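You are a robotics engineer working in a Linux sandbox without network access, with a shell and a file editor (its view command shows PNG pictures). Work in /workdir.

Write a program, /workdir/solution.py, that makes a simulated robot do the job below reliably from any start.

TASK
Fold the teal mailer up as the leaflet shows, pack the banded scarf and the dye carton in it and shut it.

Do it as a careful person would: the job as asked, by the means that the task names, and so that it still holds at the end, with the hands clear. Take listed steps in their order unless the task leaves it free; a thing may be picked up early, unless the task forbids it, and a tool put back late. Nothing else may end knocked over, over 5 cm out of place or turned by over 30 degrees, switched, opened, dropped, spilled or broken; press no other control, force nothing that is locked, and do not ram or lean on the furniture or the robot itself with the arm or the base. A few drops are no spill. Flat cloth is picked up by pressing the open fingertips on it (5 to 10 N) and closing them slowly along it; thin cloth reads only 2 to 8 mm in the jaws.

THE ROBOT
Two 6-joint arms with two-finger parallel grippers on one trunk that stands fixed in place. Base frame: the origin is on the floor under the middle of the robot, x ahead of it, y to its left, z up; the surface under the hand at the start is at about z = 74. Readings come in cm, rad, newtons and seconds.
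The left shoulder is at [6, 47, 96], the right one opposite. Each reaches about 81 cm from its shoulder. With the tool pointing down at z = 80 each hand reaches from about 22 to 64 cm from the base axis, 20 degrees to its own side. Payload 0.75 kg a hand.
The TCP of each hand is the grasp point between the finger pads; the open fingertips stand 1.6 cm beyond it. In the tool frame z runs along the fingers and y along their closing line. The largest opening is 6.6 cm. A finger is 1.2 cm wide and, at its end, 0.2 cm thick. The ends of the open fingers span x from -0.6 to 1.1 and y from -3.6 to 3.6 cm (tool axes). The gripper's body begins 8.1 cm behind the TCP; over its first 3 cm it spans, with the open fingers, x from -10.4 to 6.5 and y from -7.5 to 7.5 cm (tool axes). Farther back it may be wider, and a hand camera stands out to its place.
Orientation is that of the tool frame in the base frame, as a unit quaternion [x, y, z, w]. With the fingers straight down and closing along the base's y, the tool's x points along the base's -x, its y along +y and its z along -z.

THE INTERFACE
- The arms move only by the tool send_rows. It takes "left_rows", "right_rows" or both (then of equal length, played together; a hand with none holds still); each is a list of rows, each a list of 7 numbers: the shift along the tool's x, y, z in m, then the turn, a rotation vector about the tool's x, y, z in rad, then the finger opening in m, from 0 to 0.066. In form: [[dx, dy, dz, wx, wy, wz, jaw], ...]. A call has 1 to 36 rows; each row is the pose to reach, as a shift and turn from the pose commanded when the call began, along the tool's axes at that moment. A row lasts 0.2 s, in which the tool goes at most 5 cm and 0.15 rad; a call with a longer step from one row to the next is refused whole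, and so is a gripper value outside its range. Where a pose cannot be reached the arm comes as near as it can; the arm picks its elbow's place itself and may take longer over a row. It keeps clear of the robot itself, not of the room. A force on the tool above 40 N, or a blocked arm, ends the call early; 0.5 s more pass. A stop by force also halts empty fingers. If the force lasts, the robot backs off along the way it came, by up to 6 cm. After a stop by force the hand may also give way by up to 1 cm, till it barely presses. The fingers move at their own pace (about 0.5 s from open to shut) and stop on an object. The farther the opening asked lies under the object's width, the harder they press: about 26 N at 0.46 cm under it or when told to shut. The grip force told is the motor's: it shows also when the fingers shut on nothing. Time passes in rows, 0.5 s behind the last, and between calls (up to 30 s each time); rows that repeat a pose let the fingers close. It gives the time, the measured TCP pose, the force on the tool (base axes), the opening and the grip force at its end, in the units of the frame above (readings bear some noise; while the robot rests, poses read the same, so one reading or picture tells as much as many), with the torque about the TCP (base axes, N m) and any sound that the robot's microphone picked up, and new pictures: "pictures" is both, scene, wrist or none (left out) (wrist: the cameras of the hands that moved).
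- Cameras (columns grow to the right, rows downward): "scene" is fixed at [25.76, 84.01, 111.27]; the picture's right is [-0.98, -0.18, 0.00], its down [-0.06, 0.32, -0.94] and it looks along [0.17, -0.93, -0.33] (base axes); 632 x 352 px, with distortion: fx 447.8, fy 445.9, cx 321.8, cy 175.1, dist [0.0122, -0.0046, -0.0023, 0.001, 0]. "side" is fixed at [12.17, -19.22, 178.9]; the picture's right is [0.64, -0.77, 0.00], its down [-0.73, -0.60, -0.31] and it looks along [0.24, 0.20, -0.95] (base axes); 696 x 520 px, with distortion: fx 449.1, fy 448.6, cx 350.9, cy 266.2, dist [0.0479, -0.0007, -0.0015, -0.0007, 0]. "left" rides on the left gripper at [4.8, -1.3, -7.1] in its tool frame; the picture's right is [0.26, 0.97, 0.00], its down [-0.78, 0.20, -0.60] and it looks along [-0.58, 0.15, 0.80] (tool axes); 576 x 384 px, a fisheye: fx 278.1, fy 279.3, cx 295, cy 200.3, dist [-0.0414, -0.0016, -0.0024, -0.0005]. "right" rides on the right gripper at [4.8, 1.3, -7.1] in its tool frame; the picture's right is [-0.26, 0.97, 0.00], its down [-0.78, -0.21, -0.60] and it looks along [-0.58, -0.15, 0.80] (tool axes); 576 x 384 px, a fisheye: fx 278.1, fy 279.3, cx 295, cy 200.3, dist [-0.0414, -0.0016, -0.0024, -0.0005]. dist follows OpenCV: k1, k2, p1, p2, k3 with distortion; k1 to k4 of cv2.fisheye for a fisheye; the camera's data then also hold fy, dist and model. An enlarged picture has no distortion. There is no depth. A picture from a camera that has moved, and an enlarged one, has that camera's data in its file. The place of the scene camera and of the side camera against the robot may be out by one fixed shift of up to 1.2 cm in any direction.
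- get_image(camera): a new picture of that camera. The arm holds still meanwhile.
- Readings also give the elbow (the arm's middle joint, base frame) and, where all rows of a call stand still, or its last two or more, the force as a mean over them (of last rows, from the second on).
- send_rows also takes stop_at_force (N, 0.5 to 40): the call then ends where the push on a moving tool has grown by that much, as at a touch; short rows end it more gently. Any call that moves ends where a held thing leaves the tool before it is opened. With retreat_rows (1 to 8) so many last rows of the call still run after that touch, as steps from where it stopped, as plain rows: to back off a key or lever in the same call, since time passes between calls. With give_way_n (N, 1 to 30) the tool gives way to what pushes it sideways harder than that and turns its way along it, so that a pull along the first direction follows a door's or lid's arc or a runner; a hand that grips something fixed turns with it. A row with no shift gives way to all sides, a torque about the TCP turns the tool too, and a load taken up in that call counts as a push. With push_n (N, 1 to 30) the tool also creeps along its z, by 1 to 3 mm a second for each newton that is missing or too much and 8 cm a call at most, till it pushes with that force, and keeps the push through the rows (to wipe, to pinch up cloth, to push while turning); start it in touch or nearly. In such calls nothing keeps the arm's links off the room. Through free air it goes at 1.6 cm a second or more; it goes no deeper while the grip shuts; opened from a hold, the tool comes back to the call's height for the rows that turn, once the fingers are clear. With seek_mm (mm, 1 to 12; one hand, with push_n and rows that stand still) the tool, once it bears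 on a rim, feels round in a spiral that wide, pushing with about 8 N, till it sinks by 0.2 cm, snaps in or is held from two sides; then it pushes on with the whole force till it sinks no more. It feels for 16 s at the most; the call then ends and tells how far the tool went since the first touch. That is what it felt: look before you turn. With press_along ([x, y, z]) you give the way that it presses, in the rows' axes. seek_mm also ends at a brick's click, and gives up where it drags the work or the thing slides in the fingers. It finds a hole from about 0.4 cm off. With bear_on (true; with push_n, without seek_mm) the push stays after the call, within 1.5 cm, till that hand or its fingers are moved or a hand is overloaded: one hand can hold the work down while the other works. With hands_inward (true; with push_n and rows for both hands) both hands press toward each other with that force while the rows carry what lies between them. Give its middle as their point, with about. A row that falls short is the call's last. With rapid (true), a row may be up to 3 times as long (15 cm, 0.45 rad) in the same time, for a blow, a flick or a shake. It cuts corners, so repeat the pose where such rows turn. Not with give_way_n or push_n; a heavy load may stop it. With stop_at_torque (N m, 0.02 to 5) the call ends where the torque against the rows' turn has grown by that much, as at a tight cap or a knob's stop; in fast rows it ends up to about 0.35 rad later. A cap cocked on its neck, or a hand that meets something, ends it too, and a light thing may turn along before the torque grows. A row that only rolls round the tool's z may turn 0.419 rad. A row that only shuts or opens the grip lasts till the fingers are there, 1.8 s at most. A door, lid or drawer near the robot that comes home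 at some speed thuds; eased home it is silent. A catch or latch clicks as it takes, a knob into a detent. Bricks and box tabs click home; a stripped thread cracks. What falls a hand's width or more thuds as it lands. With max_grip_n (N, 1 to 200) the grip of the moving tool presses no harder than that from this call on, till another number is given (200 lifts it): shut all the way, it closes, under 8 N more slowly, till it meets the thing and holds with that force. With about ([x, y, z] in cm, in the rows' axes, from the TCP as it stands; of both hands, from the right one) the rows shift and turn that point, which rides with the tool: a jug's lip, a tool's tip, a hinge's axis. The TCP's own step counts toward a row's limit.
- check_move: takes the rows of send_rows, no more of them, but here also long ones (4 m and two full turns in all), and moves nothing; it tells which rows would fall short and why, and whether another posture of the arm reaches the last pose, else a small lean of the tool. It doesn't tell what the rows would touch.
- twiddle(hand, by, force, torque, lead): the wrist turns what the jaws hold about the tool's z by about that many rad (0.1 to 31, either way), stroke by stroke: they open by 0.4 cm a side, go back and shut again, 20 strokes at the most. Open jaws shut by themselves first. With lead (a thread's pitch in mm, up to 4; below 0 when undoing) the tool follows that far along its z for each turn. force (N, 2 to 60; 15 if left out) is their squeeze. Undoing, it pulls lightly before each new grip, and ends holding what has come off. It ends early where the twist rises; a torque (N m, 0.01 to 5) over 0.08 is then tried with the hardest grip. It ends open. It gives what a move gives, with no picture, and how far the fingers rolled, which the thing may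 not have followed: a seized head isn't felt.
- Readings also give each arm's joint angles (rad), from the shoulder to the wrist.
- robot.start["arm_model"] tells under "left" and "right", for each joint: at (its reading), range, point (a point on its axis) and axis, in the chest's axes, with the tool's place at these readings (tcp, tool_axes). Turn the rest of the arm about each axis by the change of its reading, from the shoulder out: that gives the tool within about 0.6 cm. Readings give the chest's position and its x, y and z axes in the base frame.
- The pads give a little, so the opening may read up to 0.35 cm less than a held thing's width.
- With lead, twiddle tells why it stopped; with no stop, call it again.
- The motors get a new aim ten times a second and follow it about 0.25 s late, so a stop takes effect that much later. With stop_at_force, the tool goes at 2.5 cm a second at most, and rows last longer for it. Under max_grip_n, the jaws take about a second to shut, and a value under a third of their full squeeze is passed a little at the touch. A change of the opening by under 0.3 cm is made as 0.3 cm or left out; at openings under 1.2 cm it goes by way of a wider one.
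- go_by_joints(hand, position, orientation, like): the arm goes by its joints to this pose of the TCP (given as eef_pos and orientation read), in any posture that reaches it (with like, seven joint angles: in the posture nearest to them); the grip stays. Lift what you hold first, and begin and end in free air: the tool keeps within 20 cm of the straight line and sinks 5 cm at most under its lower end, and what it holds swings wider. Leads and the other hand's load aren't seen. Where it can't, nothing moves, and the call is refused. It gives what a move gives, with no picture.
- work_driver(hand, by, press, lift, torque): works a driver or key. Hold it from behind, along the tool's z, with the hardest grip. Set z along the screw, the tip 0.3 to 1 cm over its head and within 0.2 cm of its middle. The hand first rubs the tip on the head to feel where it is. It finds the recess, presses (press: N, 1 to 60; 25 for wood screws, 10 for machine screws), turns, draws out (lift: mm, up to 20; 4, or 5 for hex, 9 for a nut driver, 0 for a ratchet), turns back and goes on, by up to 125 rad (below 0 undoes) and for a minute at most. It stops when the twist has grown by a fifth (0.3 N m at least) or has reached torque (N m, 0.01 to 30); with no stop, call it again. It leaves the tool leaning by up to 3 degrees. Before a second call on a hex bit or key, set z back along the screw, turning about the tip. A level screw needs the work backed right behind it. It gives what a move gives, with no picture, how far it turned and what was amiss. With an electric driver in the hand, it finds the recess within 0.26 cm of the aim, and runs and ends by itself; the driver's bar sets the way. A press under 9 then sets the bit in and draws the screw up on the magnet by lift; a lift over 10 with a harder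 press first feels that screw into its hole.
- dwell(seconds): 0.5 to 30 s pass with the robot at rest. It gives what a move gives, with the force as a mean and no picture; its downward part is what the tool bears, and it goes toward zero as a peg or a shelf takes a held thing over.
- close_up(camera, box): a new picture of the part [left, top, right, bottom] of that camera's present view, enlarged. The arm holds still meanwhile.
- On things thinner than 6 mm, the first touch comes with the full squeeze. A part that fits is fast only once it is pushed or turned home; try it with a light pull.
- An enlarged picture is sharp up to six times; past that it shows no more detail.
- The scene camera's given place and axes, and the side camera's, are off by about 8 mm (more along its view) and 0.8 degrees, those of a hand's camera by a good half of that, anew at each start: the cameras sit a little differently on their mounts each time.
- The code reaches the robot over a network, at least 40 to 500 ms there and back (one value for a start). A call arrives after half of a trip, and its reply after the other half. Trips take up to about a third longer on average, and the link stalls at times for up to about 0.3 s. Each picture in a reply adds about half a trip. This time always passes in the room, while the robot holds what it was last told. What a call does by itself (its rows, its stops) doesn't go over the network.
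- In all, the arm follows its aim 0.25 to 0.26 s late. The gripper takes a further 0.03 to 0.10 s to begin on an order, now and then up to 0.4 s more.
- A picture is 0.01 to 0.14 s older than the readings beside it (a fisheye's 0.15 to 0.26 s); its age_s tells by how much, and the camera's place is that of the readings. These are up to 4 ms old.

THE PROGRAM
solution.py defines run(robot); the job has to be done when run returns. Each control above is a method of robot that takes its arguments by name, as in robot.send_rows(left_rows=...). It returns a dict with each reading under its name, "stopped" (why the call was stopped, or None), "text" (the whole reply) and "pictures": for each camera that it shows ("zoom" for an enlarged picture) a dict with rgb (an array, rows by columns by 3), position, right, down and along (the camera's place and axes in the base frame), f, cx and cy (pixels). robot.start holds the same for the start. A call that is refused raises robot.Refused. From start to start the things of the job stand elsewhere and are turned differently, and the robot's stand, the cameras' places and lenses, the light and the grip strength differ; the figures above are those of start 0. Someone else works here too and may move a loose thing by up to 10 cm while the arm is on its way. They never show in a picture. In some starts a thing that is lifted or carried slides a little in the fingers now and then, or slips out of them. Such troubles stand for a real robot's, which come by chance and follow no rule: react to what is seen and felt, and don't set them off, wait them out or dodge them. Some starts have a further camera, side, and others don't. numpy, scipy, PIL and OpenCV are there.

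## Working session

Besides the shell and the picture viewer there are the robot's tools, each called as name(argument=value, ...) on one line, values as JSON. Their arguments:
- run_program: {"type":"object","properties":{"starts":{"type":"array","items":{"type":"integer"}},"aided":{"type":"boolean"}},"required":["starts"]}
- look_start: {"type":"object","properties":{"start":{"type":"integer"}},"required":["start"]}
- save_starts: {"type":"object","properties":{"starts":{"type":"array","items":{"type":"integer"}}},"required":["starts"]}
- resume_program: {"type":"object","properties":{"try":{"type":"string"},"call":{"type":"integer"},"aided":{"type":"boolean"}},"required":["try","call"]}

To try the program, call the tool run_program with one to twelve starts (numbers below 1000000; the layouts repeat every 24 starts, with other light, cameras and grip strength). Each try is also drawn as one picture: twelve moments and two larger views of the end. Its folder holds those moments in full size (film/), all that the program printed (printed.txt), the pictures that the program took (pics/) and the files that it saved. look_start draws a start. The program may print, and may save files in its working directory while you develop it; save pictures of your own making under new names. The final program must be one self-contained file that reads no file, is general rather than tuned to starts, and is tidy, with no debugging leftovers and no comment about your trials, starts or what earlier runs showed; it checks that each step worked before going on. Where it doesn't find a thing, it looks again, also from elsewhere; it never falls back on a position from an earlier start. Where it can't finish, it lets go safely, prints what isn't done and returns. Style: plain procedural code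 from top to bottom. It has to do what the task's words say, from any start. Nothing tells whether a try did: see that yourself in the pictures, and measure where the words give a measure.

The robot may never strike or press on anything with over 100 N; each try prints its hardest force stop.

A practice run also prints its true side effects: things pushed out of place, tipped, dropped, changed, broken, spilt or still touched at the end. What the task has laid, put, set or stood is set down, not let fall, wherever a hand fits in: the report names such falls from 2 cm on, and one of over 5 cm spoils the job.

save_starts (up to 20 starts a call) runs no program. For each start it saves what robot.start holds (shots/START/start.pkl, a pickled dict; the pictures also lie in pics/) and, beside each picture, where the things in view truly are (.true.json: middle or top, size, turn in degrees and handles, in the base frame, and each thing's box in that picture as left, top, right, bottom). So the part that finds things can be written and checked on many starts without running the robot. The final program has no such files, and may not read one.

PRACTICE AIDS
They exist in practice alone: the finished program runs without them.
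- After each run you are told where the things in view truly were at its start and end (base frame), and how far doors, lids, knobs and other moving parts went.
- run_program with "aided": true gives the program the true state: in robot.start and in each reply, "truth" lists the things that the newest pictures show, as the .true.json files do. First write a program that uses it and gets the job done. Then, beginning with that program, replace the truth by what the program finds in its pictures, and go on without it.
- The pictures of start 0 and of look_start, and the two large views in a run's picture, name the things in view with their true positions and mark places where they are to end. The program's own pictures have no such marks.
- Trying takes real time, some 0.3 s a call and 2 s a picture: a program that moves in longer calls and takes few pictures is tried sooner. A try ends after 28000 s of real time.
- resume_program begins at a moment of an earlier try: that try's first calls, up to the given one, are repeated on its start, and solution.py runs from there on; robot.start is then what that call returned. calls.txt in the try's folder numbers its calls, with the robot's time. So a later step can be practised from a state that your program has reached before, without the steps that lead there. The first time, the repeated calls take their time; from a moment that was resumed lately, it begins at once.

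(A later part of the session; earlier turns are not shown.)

```bash
cd /workdir; cat src/f_fold.py
```

```text
# ---------------------------------------------------------------- poses in the mailer's frame
# Every pose is written for the left hand and the mailer's left side. The right hand takes its mirror image.

def leaning(azimuth, tilt, housing):
    """Tool axes: the fingers point toward azimuth, tilted from straight down; the housing faces its own azimuth."""
    a = np.radians(azimuth)
    return about([np.sin(a), -np.cos(a), 0], tilt) @ about(UP, housing) @ np.diag([-1.0, 1, -1])


def spot(hand, point, lean, jaw, finger=0, force=(0, 0, 0)):
    """The pose with a fingertip (finger 0: the middle of both) at point. The lean may also be given as tool axes."""
    rot = lean if np.ndim(lean) == 2 else leaning(*lean)
    p = np.asarray(point, float) - rot @ fingertip(jaw, finger)
    flip, axes = np.array([-SIDE[hand], 1, 1]), mailer_axes()
    return Pose(in_world(p * flip), axes @ (rot * flip[:, None] * flip[[1, 0, 2]]), jaw, axes @ (np.array(force) * flip),
                finger * flip[0])


def flap_frame(hand, name, angle):
    """A panel's turn and shift when it is folded to angle; a dict gives the angles of several creases."""
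    angles = {key: W.angle[key.replace("left", hand)] for key in PANELS}
    return panel_frames({**angles, **(angle if isinstance(angle, dict) else {name: angle})})[name]


def flap_point(hand, name, angle, along, radius, gap=0.1):
    """The point that lies radius from a flap's crease and gap off its outer face."""
    _, point, direction, _ = PANELS[name]
    rot, shift = flap_frame(hand, name, angle)
    return rot @ ([*point, -gap] + radius * np.cross(UP, [*direction, 0]) + along * np.abs([*direction, 0])) + shift


def on_flap(hand, name, angle, along, radius, lean, jaw, finger=0, push=0, bear=0, gap=0.1):
    """A fingertip on the outer face of a flap: it pushes the flap on, and bears toward its crease."""
    force = flap_frame(hand, name, angle)[0] @ (push * UP - bear * np.cross(UP, [*PANELS[name][2], 0]))
    return spot(hand, flap_point(hand, name, angle, along, radius, gap), lean, jaw, finger, force)


def shifted(pose, shift):
    return pose._replace(p=pose.p + shift)


def present(hand, jaw=None):
    arm = W.arm[hand]
    return Pose(*arm.goal, arm.jaw if jaw is None else jaw)


def home(hand):
    """Beside the mailer and above it, with the camera on it."""
    return spot(hand, (-18, -1, 18), (0, 8, 0), OPEN)


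def go(hand, *poses, **options):
    play({hand: poses}, **options)


def wait(seconds):
    take_readings(W.robot.dwell(seconds=seconds))


# ---------------------------------------------------------------- holding the mailer still

def hold(hand, place, lean, jaw=0.0, force=10, height=0.4, way=()):
    """Presses the mailer on the table with the fingertips."""
    def at(z, down=0):
        return spot(hand, (*place, height + z), lean, jaw, force=(0, 0, -down))
    fly(**{hand: [*way, at(9), at(2)]})
    go(hand, at(0.5), speed=0.7, free=True)
    go(hand, at(0), at(0, force), speed=0.4)


def hold_side_flap(hand):
    hold(hand, (-18, 0), (-30, 27, 150), OPEN, 9)


def hold_side_wall(hand):
    hold(hand, (-9.1, -1.6), (0, 50, 180), 5.0, 6, 7.0, [spot(hand, (-19, -2, 17), (0, 30, 150), 5.0)])


def let_go(hand, height=9):
    go(hand, present(hand), shifted(present(hand), UP), speed=1)
    go(hand, shifted(present(hand), (height - 1) * UP), free=True)


def at_front_wall(hand, x, y, z, jaw, down=0):
    return spot(hand, (x, y, z), (0, 32, 180), jaw, force=(0, 0, -down))


def pinch_front_wall(hand):
    fly(**{hand: [at_front_wall(hand, -15, -6, 16, 3.5), at_front_wall(hand, -5.5, -5.8, 8.5, 3.5)]})
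    go(hand, at_front_wall(hand, -3.6, -5.65, 4, 3.5), speed=1, free=True)
    go(hand, at_front_wall(hand, -3.6, -5.65, 4, 0), speed=0.1, hold=3)
    go(hand, at_front_wall(hand, -3.6, -5.65, 4, 0, 5), speed=0.5)


def free_front_wall(hand):
    go(hand, present(hand), speed=1)
    go(hand, present(hand, 3.5), hold=2)
    go(hand, at_front_wall(hand, -5.5, -5.8, 8.5, 3.5), at_front_wall(hand, -15, -6, 16, 3.5), free=True)


# ---------------------------------------------------------------- front wall, back wall and ears

def lift_edge(hand, name, along, radius, lean, finger):
    """Sets an open finger on the table beside a flat flap, bears against the flap's edge and lifts it a little."""
    def beside(gap, height, down=0, bear=0):
        pose = on_flap(hand, name, 0, along, radius + gap, lean, 6.0, finger, bear=bear, gap=-height)
        return pose._replace(force=pose.force - down * UP)
    fly(**{hand: [beside(0.7, 8), beside(0.7, 2.5)]})
    for _ in range(4):
        go(hand, beside(0.7, 0.6), speed=0.7, free=True)
        go(hand, beside(0.7, 0, 1), beside(0, 0, 1), beside(0, 0, 1, 6), speed=0.15)
        go(hand, beside(0, 0, 0, 6), on_flap(hand, name, 13, along, radius, lean, 6.0, finger, bear=6, gap=0), speed=0.3)
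        if W.reply[hand + "_finger_force"] > 1.2:
            return
        go(hand, beside(0, 2), beside(0.7, 2), speed=1)
    raise Blocked(f"the finger slips off the {name}")


def loosen_ear(wall):
    """Bends the left ear of a flat wall up, so that a finger can get under it."""
    name, lean = f"left {wall} ear", (0, 5, 90)
    y, place, grip = {"back": (8.3, 4.5, (15, 30, 90)), "front": (-8.0, -4.5, (0, 26, 40))}[wall]
    hold("right", (-6.5, place), grip)
    look("left")
    lift_edge("left", name, y, 5.17, lean, 1)
    go("left", *[on_flap("left", name, a, y, 5.17, lean, 6.0, 1, bear=b, gap=0) for a, b in ((22, 5.5), (38, 4))],
       speed=0.5, hold=8)
    go("left", *[on_flap("left", name, a, y, r, lean, 6.0, 1, gap=0) for a, r in ((38, 5.5), (30, 6.5), (40, 9))], speed=1)
    let_go("right")


def raise_wall(wall):
    """Slides a finger under the loosened ear and on under the wall, and swings the wall up."""
    grip, lean, track, arc = {
        "back": ((60, 37.5, 30), (-15, 57, 75), ((-15.2, 9.5), (-13.5, 9.8), (-9.6, 10.4)),
                 ((10, -8, 5.0, (-12, 56, 68)), (25, -7.3, 5.4, (-8, 62, 60)), (45, -7, 5.6, (-11, 79, 35)),
                  (70, -7, 5.6, (-13, 79, 14)), (85, -7, 5.6, (-14, 76, 7)), (100, -7, 5.6, (-14, 73, 0)))),
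        "front": ((0, 30, 30), (-12, 57, 80), ((-15.2, -9.3), (-13.5, -9.5), (-9.6, -10.1)),
                  ((11, -8.3, 4.7, (-12, 59, 85)), (25, -7.6, 4.9, (-12, 65, 88)), (42, -7.3, 5.1, (-8, 70, 92)),
                   (65, -7.3, 5.2, (-2, 70, 95)), (88, -7.3, 5.2, (5, 65, 95))))}[wall]
    hold("right", (-6.5, 0), grip)
    look("left")
    start, y = track[0], track[0][1]
    fly(left=[spot("left", (-18, y, 9), (0, 25, 80), OPEN, 1), spot("left", (-16, y, 1.7), lean, OPEN, 1)])
    go("left", spot("left", (*start, 0.5), lean, OPEN, 1), speed=0.6, free=True)
    go("left", *[spot("left", (*place, 0.42), lean, OPEN, 1) for place in track[1:]], speed=0.7)
    poses = [on_flap("left", wall, a, x, r, way, OPEN, 1) for a, x, r, way in arc]
    go("left", *poses, speed=1.2, hold=10)
    go("left", *poses[:1:-1], on_flap("left", wall, 36, -19, 5.6, arc[2][3], OPEN, 1), speed=1.5)
    fly(left=[spot("left", (-20, y / 2, 13), (0, 45, 50), OPEN)])
    let_go("right", 12)


def crease_front_wall():
    """Folds the half-raised front wall far inward and holds it there, so that it springs back to upright."""
    def at_edge(angle, tilt, push=1):
        pose = on_flap("left", "front", angle, -2.6, 6.2, (90, tilt, 0), 6.0, -1, push)
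        return shifted(pose, 1.3 * pose.rot[:, 2])

    def on_face(angle, radius, push=0, bear=0):
        return on_flap("left", "front", angle, -2.6, radius, (90, 20, 0), 6.0, -1, push, bear)
    hold_side_flap("right")
    look("left")
    angle = W.angle["front"]
    before = shifted(at_edge(angle, 9, 0), -0.9 * mailer_axes()[:, 1])
    fly(left=[shifted(before, 6 * UP), before])
    go("left", *[at_edge(a, t) for a, t in ((angle, 9), (55, 15), (70, 20)) if a >= angle],
       *[on_face(*k) for k in ((85, 5.0, 2, 0), (105, 5.0, 2, 1), (125, 5.1, 3, 2), (140, 5.2, 3, 1), (150, 5.2, 3, 1))],
       speed=0.8)
    wait(SETTING)
    go("left", *[on_face(a, 5.3) for a in (145, 130, 110, 90, 78)], spot("left", (-2.6, -8, 11), (90, 20, 0), 6.0, -1), speed=1.5)
    let_go("right")


def behind_back_wall(hand, angle, x, push=0, bear=0):
    lean = [np.interp(angle, (45, 70, 90, 110, 150), k) for k in ((-10, -25, -40, -60, -68), (68, 76, 70, 60, 58),
                                                                  (48, 5, -28, -58, -62))]
    return on_flap(hand, "back", angle, x, 5.4, lean, OPEN, 1, push, bear)


def crease_back_wall():
    """Folds the half-raised back wall far inward and holds it there, so that it springs back to upright."""
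    hold_side_flap("right")
    look("left")
    angle = min(W.angle["back"], 75) - 8
    fly(left=[spot("left", (-20, 3, 13), (0, 45, 35), OPEN), behind_back_wall("left", angle, -19)])
    go("left", behind_back_wall("left", angle, -7.3), speed=2)
    go("left", *[behind_back_wall("left", a, -7.3, push, bear)
                 for a, push, bear in ((70, 1, 0), (90, 1, 1), (110, 2, 2), (130, 2, 2), (150, 3, 1))], speed=1)
    wait(SETTING)
    go("left", *[behind_back_wall("left", a, -7.3) for a in (150, 130, 110, 90, 70)], behind_back_wall("left", 70, -19),
       speed=1.5)
    fly(left=[spot("left", (-20, 3, 13), (0, 45, 10), OPEN)])
    let_go("right")


def fold_ear(hand, wall):
    """Pushes an ear of a raised wall far inward and holds it there, so that it springs back to square."""
    name, y = f"left {wall} ear", {"back": 7.6, "front": -7.6}[wall]
    leans = {"back": ((5, 50, 90), (8, 51, 95), (14, 54, 105)), "front": ((0, 45, 110), (0, 45, 110), (-14, 52, 120))}[wall]

    def at(angle, radius=None, push=0, upright=None):
        lean = [np.interp(angle, (45, 80, 163), k) for k in zip(*leans)]
        angles = {name: angle, wall: upright or min(W.angle[wall], 88)}
        return on_flap(hand, name, angles, y, radius or np.interp(angle, (0, 145), (4.55, 4.3)), lean, 0, push=push, gap=0.2)
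    hold_side_flap(OTHER[hand])
    look(hand)
    start = min(W.angle[f"{hand} {wall} ear"], 40)
    fly(**{hand: [spot(hand, (-18, y * 0.6, 9), leans[0], 0), shifted(at(start - 14, 7.5), 1.5 * UP), at(start - 14, 7.5)]})
    go(hand, at(start - 25), speed=1, free=True)
    go(hand, *[at(a, push=1) for a in (start + 15, 55, 80)], *[at(a, push=1, upright=88) for a in (120, 145, 163)], speed=1)
    wait(SETTING)
    go(hand, *[at(a, upright=90) for a in (145, 120, 80)], spot(hand, (-13, y * 0.2, 5), leans[0], 0),
       spot(hand, (-17, 0, 11), leans[0], 0), speed=1.5)
    let_go(OTHER[hand])


def straighten_walls():
    """Pushes the back and the front wall upright again after the work on their ears."""
    def behind(angle, x):
        lean = [np.interp(angle, (60, 75, 91), k) for k in ((-15, -20, -25), (70, 72, 72), (30, 15, 0))]
        return on_flap("right", "back", angle, x, 5.0, lean, OPEN, 1)
    hold_side_flap("left")
    look("right")
    if W.angle["back"] < UPRIGHT:
        start = W.angle["back"] - 10
        fly(right=[spot("right", (-20, 5, 11), (0, 50, 50), OPEN, 1), behind(start, -19)])
        go("right", behind(start, -7.3), speed=2, free=True)
        go("right", behind(80, -7.3), behind(92, -7.3), speed=0.7, hold=5)
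        go("right", behind(75, -7.3), behind(75, -19), spot("right", (-20, 2, 11), (0, 50, 50), OPEN, 1), speed=1.5)
    if W.angle["front"] < UPRIGHT:
        lean = (18, 45, 110)
        fly(right=[spot("right", (-20, -3, 11), (0, 45, 90), 0), spot("right", (-13, -9.5, 6), lean, 0),
                   spot("right", (-6.5, -9, 4), lean, 0)])
        go("right", on_flap("right", "front", 92, -6.5, 4.0, lean, 0, gap=0.5), speed=0.7, hold=5)
        go("right", spot("right", (-6.5, -8, 4), lean, 0), spot("right", (-15, -8, 11), lean, 0), speed=1.5)
    let_go("left")


# ---------------------------------------------------------------- the side walls

ROLL_AT = -0.8


def curl(outer, top, inner):
    return {"left outer": outer, "left top": top, "left inner": inner}


def across(tilt):
    """The lean with the jaws across the side wall, tilted outward."""
    return np.degrees(np.arctan2(6, tilt)), np.hypot(6, tilt), -90


def at_flap_end(hand, angles, depth, lean, jaw, finger, bear=0, out=0):
    pose = on_flap(hand, "left inner", curl(*angles), ROLL_AT, 6.0 + out, lean, jaw, finger, bear=bear, gap=0)
    return shifted(pose, -depth * UP)


def loosen_side(hand):
    """Bends the end of a flat side flap up, so that a finger can get under it."""
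    lean = (0, 20, -85)
    lift_edge(hand, "left inner", ROLL_AT, 6.0, (0, 5, -85), -1)
    go(hand, *[at_flap_end(hand, (0, top, inner), 0, (0, tilt, -85), 6.0, -1, bear)
               for top, inner, tilt, bear in ((12, 14, 8, 5), (13, 32, 14, 4), (13, 47, 18, 4))], speed=0.5)
    go(hand, at_flap_end(hand, (0, 13, 44), 0, lean, 6.0, -1, out=0.5), at_flap_end(hand, (0, 10, 35), 0, lean, 6.0, -1, out=1.6),
       spot(hand, (-23.3, ROLL_AT, 3), lean, 6.0, -1), speed=1)


def raise_side(hand):
    """Gets the shut fingers under the loosened side flap, swings it up and lets it spring back half way."""
    lean = (0, 20, -85)

    def under(angles, jaw):
        return on_flap(hand, "left inner", curl(*angles), ROLL_AT, 4.4, lean, jaw, 1)
    go(hand, spot(hand, (-23.3, ROLL_AT, 3), lean, 0, -1), hold=2)
    go(hand, spot(hand, (-22.8, ROLL_AT, 0.6), lean, 0, 1), speed=0.7, free=True)
    go(hand, spot(hand, (-22.1, ROLL_AT, 0.6), lean, 0, 1),
       *[at_flap_end(hand, a, depth, lean, 0, 1) for a, depth in (((2, 8, 30), 2.3), ((20, 8, 33), 2.0), ((45, 8, 33), 1.7))],
       speed=0.6)
    go(hand, under((62, 7, 30), 3), under((82, 7, 30), 5.5), speed=1, hold=3)
    go(hand, under((60, 3, 25), 5.5), *[at_flap_end(hand, a, depth, lean, 5.5, 1)
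                                        for a, depth in (((45, 0, 19), 1.5), ((33, 0, 19), 1.0), ((34, 0, 19), 4.0))],
       speed=1.2, free=True)


def roll_side(hand):
    """Pushes the half-raised side flap upright, and breaks its top crease over the ears."""
    lean = (*across(18)[:2], -85)

    def pressing(angles, radius, inward, down, jaw):
        return spot(hand, flap_point(hand, "left inner", curl(*angles), ROLL_AT, radius), lean, jaw, 1, (inward, 0, -down))
    go(hand, at_flap_end(hand, (45, 3, 24), 4.4, lean, 5.5, 1),
       *[on_flap(hand, "left inner", curl(a, 5, 25), ROLL_AT, 0.6, lean, 5.5, 1) for a in (62, 78, 90)], speed=0.7)
    go(hand, pressing((91, 20, 35), 0.5, 3, 1, 5.5), pressing((91, 55, 30), 0.4, 3, 3, 4), pressing((91, 90, 30), 0.2, 1, 6, 3),
       pressing((91, 90, 30), 0.2, 1, 9, 3), speed=0.3, hold=6)
    go(hand, pressing((91, 90, 35), 0.8, 0, 2, 2.0), pressing((91, 90, 50), 1.4, 0, 2, 1.7), speed=0.3)


def squeeze_side(hand):
    """Goes astride the outer and the inner wall and squeezes them together, so that the tabs come over their slots."""
    def astride(angles, outer, inner):
        a = flap_point(hand, "left outer", curl(*angles), ROLL_AT, outer)
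        b = flap_point(hand, "left inner", curl(*angles), ROLL_AT, inner)
        tilt = np.degrees(np.arctan2((b - a)[2], (b - a)[0]))
        return spot(hand, b, across(tilt), min(np.linalg.norm(b - a) - 0.2, OPEN), 1)
    go(hand, astride((90, 88, 45), 3.0, 3.2), astride((90, 88, 55), 2.0, 4.6), speed=0.5)
    go(hand, *[spot(hand, (-9.5 + jaw / 2, ROLL_AT, z), across(0), jaw)
               for z, jaw in ((2.0, 2.6), (2.3, 2.0), (2.5, 1.4), (2.5, 0.8))], speed=0.2, hold=2)
    go(hand, spot(hand, (-9, ROLL_AT, 1.4), across(0), 0.8, force=(0, 0, -5)), speed=0.3)
    go(hand, spot(hand, (-9, ROLL_AT, 1.6), across(0), 2.5), hold=3)
    go(hand, spot(hand, (-9, ROLL_AT, 8.5), across(0), 2.5), speed=2, free=True)


def press_side(hand):
    """Presses on the side wall's top, so that the tabs click home."""
    go(hand, *[spot(hand, (-8.8, ROLL_AT, z), across(5), 0) for z in (8, 7.3)], speed=0.5, free=True)
    go(hand, *[spot(hand, (-8.8, ROLL_AT, 6.6), across(5), 0, force=(0, 0, -down)) for down in (0, 10)], speed=0.3, hold=3)
    let_go(hand)


def fold_side(hand):
    pinch_front_wall(OTHER[hand])
    look(hand)
    loosen_side(hand)
    raise_side(hand)
    roll_side(hand)
    squeeze_side(hand)
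    press_side(hand)
    fly(**{hand: [home(hand)]})
    free_front_wall(OTHER[hand])


# ---------------------------------------------------------------- wings, tuck flap and lid

def fold_wing(hand):
    """Pinches a wing from above, turns it far inward and holds it there, so that it springs back to square."""
    def at(angle, jaw, above=0):
        rot, shift = flap_frame(hand, "left wing", {"left wing": angle, "lid": 90 - W.angle["back"]})
        return spot(hand, rot @ [-12.4, 19.5 + above, HALF] + shift, rot @ [[-1, 0, 0], [0, 0, -1], [0, -1, 0]], jaw)
    hold_side_wall(OTHER[hand])
    look(hand)
    start = W.angle[hand + " wing"]
    fly(**{hand: [at(start, 5, 4)]})
    go(hand, at(start, 5), speed=1, free=True)
    go(hand, at(start, 0), hold=2)
    go(hand, *[at(a, 0) for a in np.linspace(start, 155, 11)], speed=1)
    wait(2 * SETTING)
    go(hand, *[at(a, 0) for a in (135, 120, 105, 96)], speed=1.5)
    go(hand, at(96, 3), hold=2)
    go(hand, at(96, 3, 4), spot(hand, (-18, -1, 19), (0, 0, 80), 3), free=True)
    let_go(OTHER[hand])


def fold_tuck():
    """Pinches the tuck flap from above and turns it forward."""
    def at(angle, jaw, back=0, lid=0):
        rot = about([1, 0, 0], angle + lid) @ leaning(0, 25, 0)
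        point = flap_point("left", "tuck", {"back": 90, "lid": lid, "tuck": angle}, -3, 4.0, -HALF)
        return spot("left", point - back * rot[:, 2], rot, jaw)
    hold_side_wall("right")
    look("left")
    start = W.angle["tuck"]
    fly(left=[spot("left", (-14, 0, 26), (0, 15, 0), 5), at(start, 5, 4)])
    go("left", at(start, 5), speed=1, free=True)
    go("left", at(start, 0), hold=2)
    go("left", *[at(a, 0, 0, -a / 10) for a in np.linspace(start, 100, 6)[1:]], speed=1)
    wait(SETTING)
    go("left", at(80, 0), at(66, 0), speed=1.5)
    go("left", at(66, 3), hold=2)
    go("left", at(66, 3, 4), free=True)
    fly(left=[spot("left", (-16, -4, 22), (50, 40, 0), OPEN)])
    let_go("right")


def shut_lid():
    """With one finger on the tuck flap and one on the lid, leads the flap in behind the front wall; presses the lid down."""
    def point(name, radius, lid, tuck):
        return flap_point("left", name, {"back": 90, "lid": lid, "tuck": tuck}, -3, radius, 0.05)

    def on_tuck(lid, tuck, tilt, jaw, above=0):
        return spot("left", point("tuck", 3.4, lid, tuck) + above * UP, (90, tilt, 0), jaw, -1)

    def on_lid(lid, tilt, jaw, down=0):
        return spot("left", point("lid", 7.9, lid, 90), (90, tilt, 0), jaw, 1, (0, 0, -down))
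    hold_side_wall("right")
    look("left")
    lid, tuck = W.angle["back"] + W.angle["lid"] - 90, W.angle["tuck"]
    fly(left=[spot("left", (-14, -2, 25), (0, 8, 0), 5, -1), on_tuck(lid, tuck, 0, 5, 4)])
    go("left", on_tuck(lid, tuck, 0, 5, 0.6), speed=1, free=True)
    go("left", on_tuck(lid, tuck, 0, 5), on_tuck(lid, max(tuck, 75), 0, 5),
       *[on_tuck(max(lid, k[0]), *k[1:]) for k in ((10, 95, 0, 5), (20, 110, 0, 3.5), (35, 118, 5, 3.6), (50, 118, 18, 3.7),
                                                   (60, 118, 26, 3.8), (70, 116, 30, 4.2))], speed=0.5)
    go("left", on_lid(73, 25, 5.5), on_lid(80, 15, 6), on_lid(90, 10, 6, 3), on_lid(90, 10, 6, 8), speed=0.4)
    wait(SETTING)
    let_go("left", 8)
    let_go("right")
```

```bash
cd /workdir; cat src/x_dev.py; cat feas.py; cat fmap.py; cat mos.py lay.py
```

```text
import pickle, json, time
np.set_printoptions(precision=2, suppress=True, linewidth=200)
def frame(along, closing):
    z = unit(along); y = unit(np.asarray(closing, float) - z * (z @ np.asarray(closing, float)))
    return np.array([np.cross(y, z), y, z]).T
def lean(az, tilt, housing):
    """tool tilted from vertical toward azimuth az (mailer frame); its housing faces azimuth housing"""
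    return about([np.sin(np.radians(az)), -np.cos(np.radians(az)), 0], tilt) @ about(UP, housing) @ np.diag([-1.0, 1, -1])
def mir(h, az): return az if h == 'left' else 180 - az
def at(p, R, jaw, point=None, s=0, force=(0,0,0)):
    point = np.array([0.38, s * (jaw / 2 + 0.1), 1.6]) if point is None else np.asarray(point)
    Rw = mailer_axes() @ R
    return Pose(in_world(p) - Rw @ point, Rw, jaw, mailer_axes() @ np.array(force,float))
def tip(h, s=0):
    p, R = tool_pose(h)
    return in_mailer(p + R @ np.array([0.38, s * (W.reply[h + '_grip_width'] / 2 + 0.1), 1.6]))
def truth(r=None):
    r = r or W.reply
    return {t['name'].replace('teal mailer ', ''): t for t in r.get('truth', [])}
def tpose(r=None):
    T = truth(r); m = T['teal mailer']; a = np.radians(m['yaw'])
    for n, sg in (('back wall', 1), ('front wall', -1)):
        if n in T:
            d = (np.array(T[n]['pivot']) - m['centre']) * sg; b = np.arctan2(d[1], d[0]) - np.pi / 2
            a = a + np.pi * np.round((b - a) / np.pi); break
    if 'left outer wall' in T and 'right outer wall' in T:
        d = np.array(T['right outer wall']['pivot']) - T['left outer wall']['pivot']; a = np.arctan2(d[1], d[0])
    return np.array([m['centre'][0], m['centre'][1], a])
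def short(n): return ''.join(w[0] for w in n.split()) if ' ' in n else n
def key_of(n): return n.replace(' wall top',' top').replace(' wall','').replace('lid wing','wing').replace('tuck flap','tuck')
def tangles(r=None):
    T={key_of(n):t for n,t in truth(r).items() if 'now' in t}; A={k:t['now'] for k,t in T.items()}
    def ang(k,sg):
        d=mailer_axes().T@np.array(T[k]['axis'])*(1 if k.startswith('left') else -1); return np.degrees(np.arctan2(d[2]*sg,d[1]))
    for s in HANDS:
        if s+' front ear' in T: A.setdefault('front',ang(s+' front ear',-1))
        if s+' back ear' in T: A.setdefault('back',ang(s+' back ear',1))
    for s in HANDS:
        if s+' wing' in T and 'back' in A: A.setdefault('lid',(ang(s+' wing',1)-A['back']+90)%360-90)
    return A
def tstr(r=None):
    T = truth(r)
    s = ' '.join(f"{short(n)}={v:.0f}" for n, v in sorted(tangles(r).items()) if abs(v) > 1.5)
    if 'teal mailer' in T:
        m = T['teal mailer']; s += f" | M {in_mailer(m['centre'])[:2].round(1)} yaw {(m['yaw']-np.degrees(W.pose[2])+90)%180-90:.0f}"+(f" tilt {m['tilt']}" if m.get('tilt') else '')
    return s
def say(tag, h=None, s=0):
    o = f"[{W.reply['clock']:.0f}] {tag}"
    for hh in ([h] if h else HANDS): o += f" {hh[0]}:tip {tip(hh, s).round(1)} F {(mailer_axes().T @ np.array(W.reply[hh + '_force'])).round()} g {W.reply[hh+'_grip_width']}"
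    print(o, tstr(), ('STOP ' + W.reply['stopped'][:90]) if W.reply['stopped'] else '', W.reply.get('sound', '') )
def zoom(name, P, rad, cam='scene'):
    c = camera_of(W.cams[cam]); P = in_world(P); u = project(c, P); s = rad * c['f'] / np.linalg.norm(P - c['position']); H, Wd = c['rgb'].shape[:2]
    r = W.robot.close_up(camera=cam, box=[float(max(0, u[0] - s * Wd / H)), float(max(0, u[1] - s)), float(min(Wd, u[0] + s * Wd / H)), float(min(H, u[1] + s))])
    cv2.imwrite('z_' + name + '.png', r['pictures']['zoom']['rgb'][:, :, ::-1]); return r
def save_state(name):
    st = {k: v for k, v in vars(W).items() if k not in ('robot',)}
    pickle.dump(st, open(name + '.state', 'wb')); print('STATE', name, 'clock', W.reply['clock'])
def load_state(robot, path):
    vars(W).update(pickle.load(open(path, 'rb'))); W.robot = robot
def dev_begin(robot):
    W.robot = robot; W.reply = robot.start; W.cams = robot.start['pictures']
    W.pose = tpose(robot.start)
    for h in HANDS:
        arm = W.arm[h] = make_arm(robot.start, h)
        m = fit_mount(robot.start, h); arm.mount = m[:2]; print(h, 'mount', m[0], m[2])
    for h in HANDS:
        p = [36.0, -SIDE[h] * 22.0, 96.0]
        take_readings(robot.go_by_joints(hand=h, position=p, orientation=[0, 1, 0, 0]))
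        W.arm[h].command = W.arm[h].goal = (np.array(p), np.diag([-1.0, 1, -1]))
def dev_calibrate(views):
    from scipy.optimize import least_squares
    data = {h: [] for h in HANDS}
    for v in views:
        r = play({h: [at(*v[h], OPEN)] for h in v}, hold=2, free=True, pictures='wrist')
        for h in v:
            arm = W.arm[h]; c0 = hand_camera(h, r['pictures'][h])
            c, n, info = max((fit_flat(nudged(c0, np.r_[0, 0, 0, np.random.randn(3) * 0.04 * (k > 0)]), W.pose) for k in range(4 if len(data[h]) < 2 else 1)), key=lambda o: o[1])
            pe = c['position'] - c['R'] @ arm.mount[1].T @ arm.mount[0]
            if n: print(h, n, 'pred err', pe - tool_pose(h)[0], 'track err', tool_pose(h)[0] - arm.goal[0], 'lead', (arm.lead*1000).round().ravel())
            if n > 120: data[h].append((arm.q.copy(), np.zeros(6), pe, c['R'] @ arm.mount[1].T))
            def f(x):
                o = []
                for q, sl, p, R in data[h]:
                    p1, R1 = forward(arm, q + sl + x)[:2]; o.append(np.r_[p1 - p, turn_of(R1 @ R.T) * 10])
                return np.r_[np.ravel(o), x * 3]
            arm.offset = least_squares(f, arm.offset).x
    print({h: np.degrees(W.arm[h].offset) for h in HANDS})
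    return data

def std_cal():
    V=[((14,2,14),30,5,90),((10,-2,9),-20,25,40),((14,2,8),90,25,30),((11,-3,10),-60,20,-20),((13,-2,7),-20,30,70),((13,2,7),30,10,10),((14,0,6),100,20,80)]
    return dev_calibrate([{h:((SIDE[h]*p[0],p[1],p[2]), lean(mir(h,az),t,mir(h,ho))) for h in HANDS} for p,az,t,ho in V])
LOG=[]
_take=take_readings
def take_readings(reply):
    odd=[l for l in reply.get('text','').split('\n') if l.strip() and not l.startswith(('left_','right_','chest','clock','truth','stops so far','picture')) and 'joints allow' not in l]
    if odd: print('  TEXT',' / '.join(odd)[:260])
    _take(reply); LOG.append(({h:(a.command,a.offset.copy(),a.lead.copy(),a.goal) for h,a in W.arm.items()},{k:v for k,v in reply.items() if k not in('pictures','text')}))
def peek(tag,h=None,s=0,cam='scene'):
    r=W.robot.get_image(camera=cam); W.reply=dict(W.reply,truth=r.get('truth',[])); say(tag,h,s)
def _unused(h,force):
    arm=W.arm[h]; d=arm.command[1].T@(-UP)
    take_readings(W.robot.send_rows(**{h+'_rows':[[0,0,0,0,0,0,arm.jaw/100]]*5},push_n=force,press_along=d.tolist(),bear_on=True))
def low_finger(R): return -1 if R[2,1]>0 else 1
X_=np.array([1.,0,0])
def look(tag,h='left',s=1,upd=True,cams=None):
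    tr=[]
    for c in cams or [h]: tr+=W.robot.get_image(camera=c).get('truth',[])
    W.reply=dict(W.reply,truth=tr); say(tag+f" gf {W.reply[h+'_finger_force']}",h,s)
    if upd and 'teal mailer' in truth():
        p=tpose(); p[2]=W.pose[2]+(p[2]-W.pose[2]+np.pi/2)%np.pi-np.pi/2; W.pose[:]=p
def page(phi,x,r,dive,yaw,lag,jaw,gap=0,N=0,T=0):
    R=about(X_,phi)@about(UP,-yaw)@lean(0,90-dive,90)@about(UP,-lag)
    return at(np.array([x,5.65,0.15])+about(X_,phi)@np.array([0,r,-0.25-gap]),R,jaw,s=1,force=about(X_,phi)@np.array([0,-T,N]))
def here(h,jaw=None): a=W.arm[h]; return Pose(*a.goal,a.jaw if jaw is None else jaw)

def see(tag,h='left',s=0,upd=True,cams=('scene','side')):
    look(tag,h,s,upd=upd,cams=cams)
    if upd: W.angle.update(tangles())
def guarded(robot,state,*steps):
    import traceback,sys
    try:
        load_state(robot,state); take_readings(robot.start)
        for f in steps: f(); save_state(f.__name__)
    except (Blocked,Stuck) as e: print('ERR',str(e)[:100],[f'{f.name}:{f.lineno}' for f in traceback.extract_tb(sys.exc_info()[2])]); see('end')
    finally: pickle.dump((robot.start,LOG),open('log.pkl','wb'))
"""dry run of the ops at a stage pose: python3 feas.py x y yaw [c]  (c: clearances)"""
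import sys, pickle, numpy as np, types, glob, traceback, chk
from scipy.spatial.transform import Rotation
S=types.ModuleType('S'); exec(compile(''.join(open(f).read() for f in sorted(glob.glob('/workdir/src/[a-w]_*.py'))),'sol','exec'),S.__dict__); W=S.W
S.short=lambda n:''.join(w[0] for w in n.split()) if ' ' in n else n
CLEAR=False; NOTES=[]; T=[0]
def reply():
    r={'stopped':None,'text':''}
    for h,a in W.arm.items(): r.update({h+'_finger_force':3,h+'_grip_width':a.jaw})
    return r
def play(paths,speed=3.0,spin=0.11,hold=0,free=False,**k):
    where=' '.join(f'{f.name}:{f.lineno}' for f in traceback.extract_stack()[:-1] if f.filename=='sol' and f.name not in('fly','go'))
    plans={}; worst={}
    for h,p in paths.items():
        plans[h]=S.motor_rows(W.arm[h],S.densify(W.arm[h],p,*((speed,spin) if CLEAR else (4,0.25)))); g=plans[h][-1][2][1]; e=np.degrees(S.turn_of(p[-1].rot.T@g))
        if np.hypot(*e[:2])>2: worst[h[0]+' tilt']=np.hypot(*e[:2])
        if abs(e[2])>3: worst[h[0]+' twist']=abs(e[2])
    n=max(map(len,plans.values())); T[0]+=(n+hold)*0.2+0.8
    for i in range(n):
        for h,rows in plans.items():
            a=W.arm[h]; a.command,a.jaw,a.goal,a.force,q,a.way=rows[min(i,len(rows)-1)]; dq=np.degrees(abs(q-a.q).max()); a.q=q
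            if dq>(25 if CLEAR else 50): worst[h[0]+' dq']=dq
            if not CLEAR:
                v=np.vstack([b[::9] for b in chk.BODY.values()])@a.goal[1].T+a.goal[0]; b=np.hypot(np.maximum(v[:,0]-18,0),np.maximum(v[:,2]-83,0)).min()
                if b<1.5: worst[h[0]+' bench']=min(b,worst.get(h[0]+' bench',9))
        if not CLEAR or i%2 and i<n-1: continue
        for h in plans:
            a=W.arm[h]; o=W.arm[S.OTHER[h]]
            for it in filter(None,chk.report(S,(*a.goal,a.jaw),W.angle,(*o.goal,o.jaw),lim=1.0,flim=0.2).split(', ')):
                key,v=it.split()
                if free or 'HAND' in key or 'bench' in key or 'table' in key: worst[h[0]+' '+key]=min(float(v),worst.get(h[0]+' '+key,99))
    if worst: NOTES.append((where,worst))
    W.reply=reply()
S.play=play; S.look=S.wait=lambda *a,**k:None
def sides(h,o,t,i): return {h+' outer':o,h+' top':t,h+' inner':i}
OPS=[('le b',S.loosen_ear,('back',),{'left back ear':14}),('rw b',S.raise_wall,('back',),{'back':52,'left back ear':8}),
 ('le f',S.loosen_ear,('front',),{'left front ear':14}),('rw f',S.raise_wall,('front',),{'front':45,'left front ear':8}),
 ('cf',S.crease_front_wall,(),{'front':88}),('cb',S.crease_back_wall,(),{'back':88}),
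 ('lbe',S.fold_ear,('left','back'),{'left back ear':90,'back':78}),('lfe',S.fold_ear,('left','front'),{'left front ear':90,'front':78}),
 ('rbe',S.fold_ear,('right','back'),{'right back ear':90}),('rfe',S.fold_ear,('right','front'),{'right front ear':90}),
 ('str',S.straighten_walls,(),{'back':90,'front':90}),('rs',S.fold_side,('right',),sides('right',90,87,93)),('ls',S.fold_side,('left',),sides('left',90,87,93)),
 ('rwg',S.fold_wing,('right',),{'right wing':90}),('lwg',S.fold_wing,('left',),{'left wing':90}),('tuck',S.fold_tuck,(),{'tuck':56}),('lid',S.shut_lid,(),{'lid':90,'tuck':90})]
def run(pose,only=None):
    chk.setup(S,7,pose); W.angle=dict.fromkeys(S.PANELS,0.0); out={}
    for name,f,args,after in OPS:
        if not only or name in only:
            NOTES.clear()
            try:
                for h in S.HANDS: a=W.arm[h]; p=S.home(h); a.q=S.posture(a,p)[0]; a.goal=S.tool_pose(h); a.jaw=6.6; a.force=np.zeros(3)
                f(*args); W.angle.update(after); S.fly(**{h:[S.home(h)] for h in S.HANDS})
            except S.Stuck: NOTES.append((' '.join(f'{f.name}:{f.lineno}' for f in traceback.extract_tb(sys.exc_info()[2]) if f.filename=='sol'),{'STUCK':99}))
            out[name]=list(NOTES)
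        W.angle.update(after)
    return out
def brief(out):
    o=[]
    for n,notes in out.items():
        w={}
        for _,d in notes:
            for k,v in d.items(): w[k]=(min if 'bench' in k else max)(v,w.get(k,v))
        if w: o.append(n+'['+','.join(f"{k.replace(' ','')}{v:.0f}" for k,v in w.items())+']')
    return ' '.join(o)
if __name__=='__main__':
    CLEAR=True; out=run([float(v) for v in sys.argv[1:4]],sys.argv[4:])
    for n,notes in out.items():
        for where,w in notes: print(n,'|',where,'::',', '.join(f'{k} {v:.1f}' for k,v in w.items()))
    print('time',round(T[0]))
import feas,sys
from multiprocessing import Pool
def f(p): return p,feas.brief(feas.run(p,ONLY))
ONLY=sys.argv[2:]
if __name__=='__main__':
    for p,b in Pool(2).imap(f,eval(sys.argv[1])): print(p,b,flush=True)
import sys,cv2,numpy as np,glob
# usage: mos.py cols scale crop(x0,y0,x1,y1|-) files...
cols=int(sys.argv[1]); sc=float(sys.argv[2]); crop=sys.argv[3]; F=[f for a in sys.argv[4:] for f in sorted(glob.glob(a))]
ims=[]
for f in F:
    im=cv2.imread(f)
    if crop!='-': x0,y0,x1,y1=map(int,crop.split(',')); im=im[y0:y1,x0:x1]
    im=cv2.resize(im,None,fx=sc,fy=sc,interpolation=cv2.INTER_AREA if sc<1 else cv2.INTER_CUBIC); cv2.putText(im,f.split('/')[-1][:-4],(2,12),0,0.45,(0,255,255),1); ims.append(im)
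H=max(i.shape[0] for i in ims); Wd=max(i.shape[1] for i in ims)
ims=[cv2.copyMakeBorder(i,0,H-i.shape[0],0,Wd-i.shape[1],0) for i in ims]; ims+=[ims[0]*0]*(-len(ims)%cols)
cv2.imwrite('/workdir/pics/t.png',np.vstack([np.hstack(ims[k:k+cols]) for k in range(0,len(ims),cols)]))
from chk import *
S=load(); T=pickle.load(open('truth0.pkl','rb'))
def rect(t,g=0):
    c=np.array(t['centre'][:2]); a=np.radians(t['yaw']); s=np.array(t['size'][:2])+2*g; R=np.array([[np.cos(a),-np.sin(a)],[np.sin(a),np.cos(a)]])
    return (np.array([[-1,-1],[1,-1],[1,1],[-1,1]])*s/2@R.T+c).astype('f4')
def mpose(t):
    m=t['teal mailer']; n=[(k,s) for k,s in (('teal mailer back wall',1),('teal mailer front wall',-1)) if k in t][0]
    d=(np.array(t[n[0]]['pivot'])-m['centre'])*n[1]; return np.array([*m['centre'][:2],np.arctan2(d[1],d[0])-np.pi/2])
if __name__=='__main__':
  ims=[]
  for i,t in enumerate(T):
    im=np.full((230,300,3),255,np.uint8); px=lambda P:np.c_[150-np.array(P)[:,1]*2.8,230-(np.array(P)[:,0]-5)*2.8].round().astype(np.int32)
    for x in range(10,90,10): cv2.polylines(im,[px([[x,-55],[x,55]])],False,(225,225,225))
    for y in range(-50,51,10): cv2.polylines(im,[px([[5,y],[90,y]])],False,(225,225,225) if y else (150,150,150))
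    p=mpose(t)
    for pn in S.PANELS.values(): cv2.polylines(im,[px(S.in_world(np.c_[pn[3],np.zeros(len(pn[3]))],p))],True,(120,120,0))
    for n,c in (('goods board',(0,0,0)),('banded scarf',(200,0,200)),('dye carton',(0,0,255))):
        if n in t: cv2.polylines(im,[px(rect(t[n]))],True,c)
    cv2.putText(im,str(i),(4,16),0,0.55,(0,0,0),2); cv2.rectangle(im,(0,0),(299,229),(0,0,0)); ims.append(im)
  cv2.imwrite('pics/t.png',np.vstack([np.hstack(ims[r*6:r*6+6]) for r in range(4)]))
  print({k for t in T for k in t if 'mailer' not in k})
```

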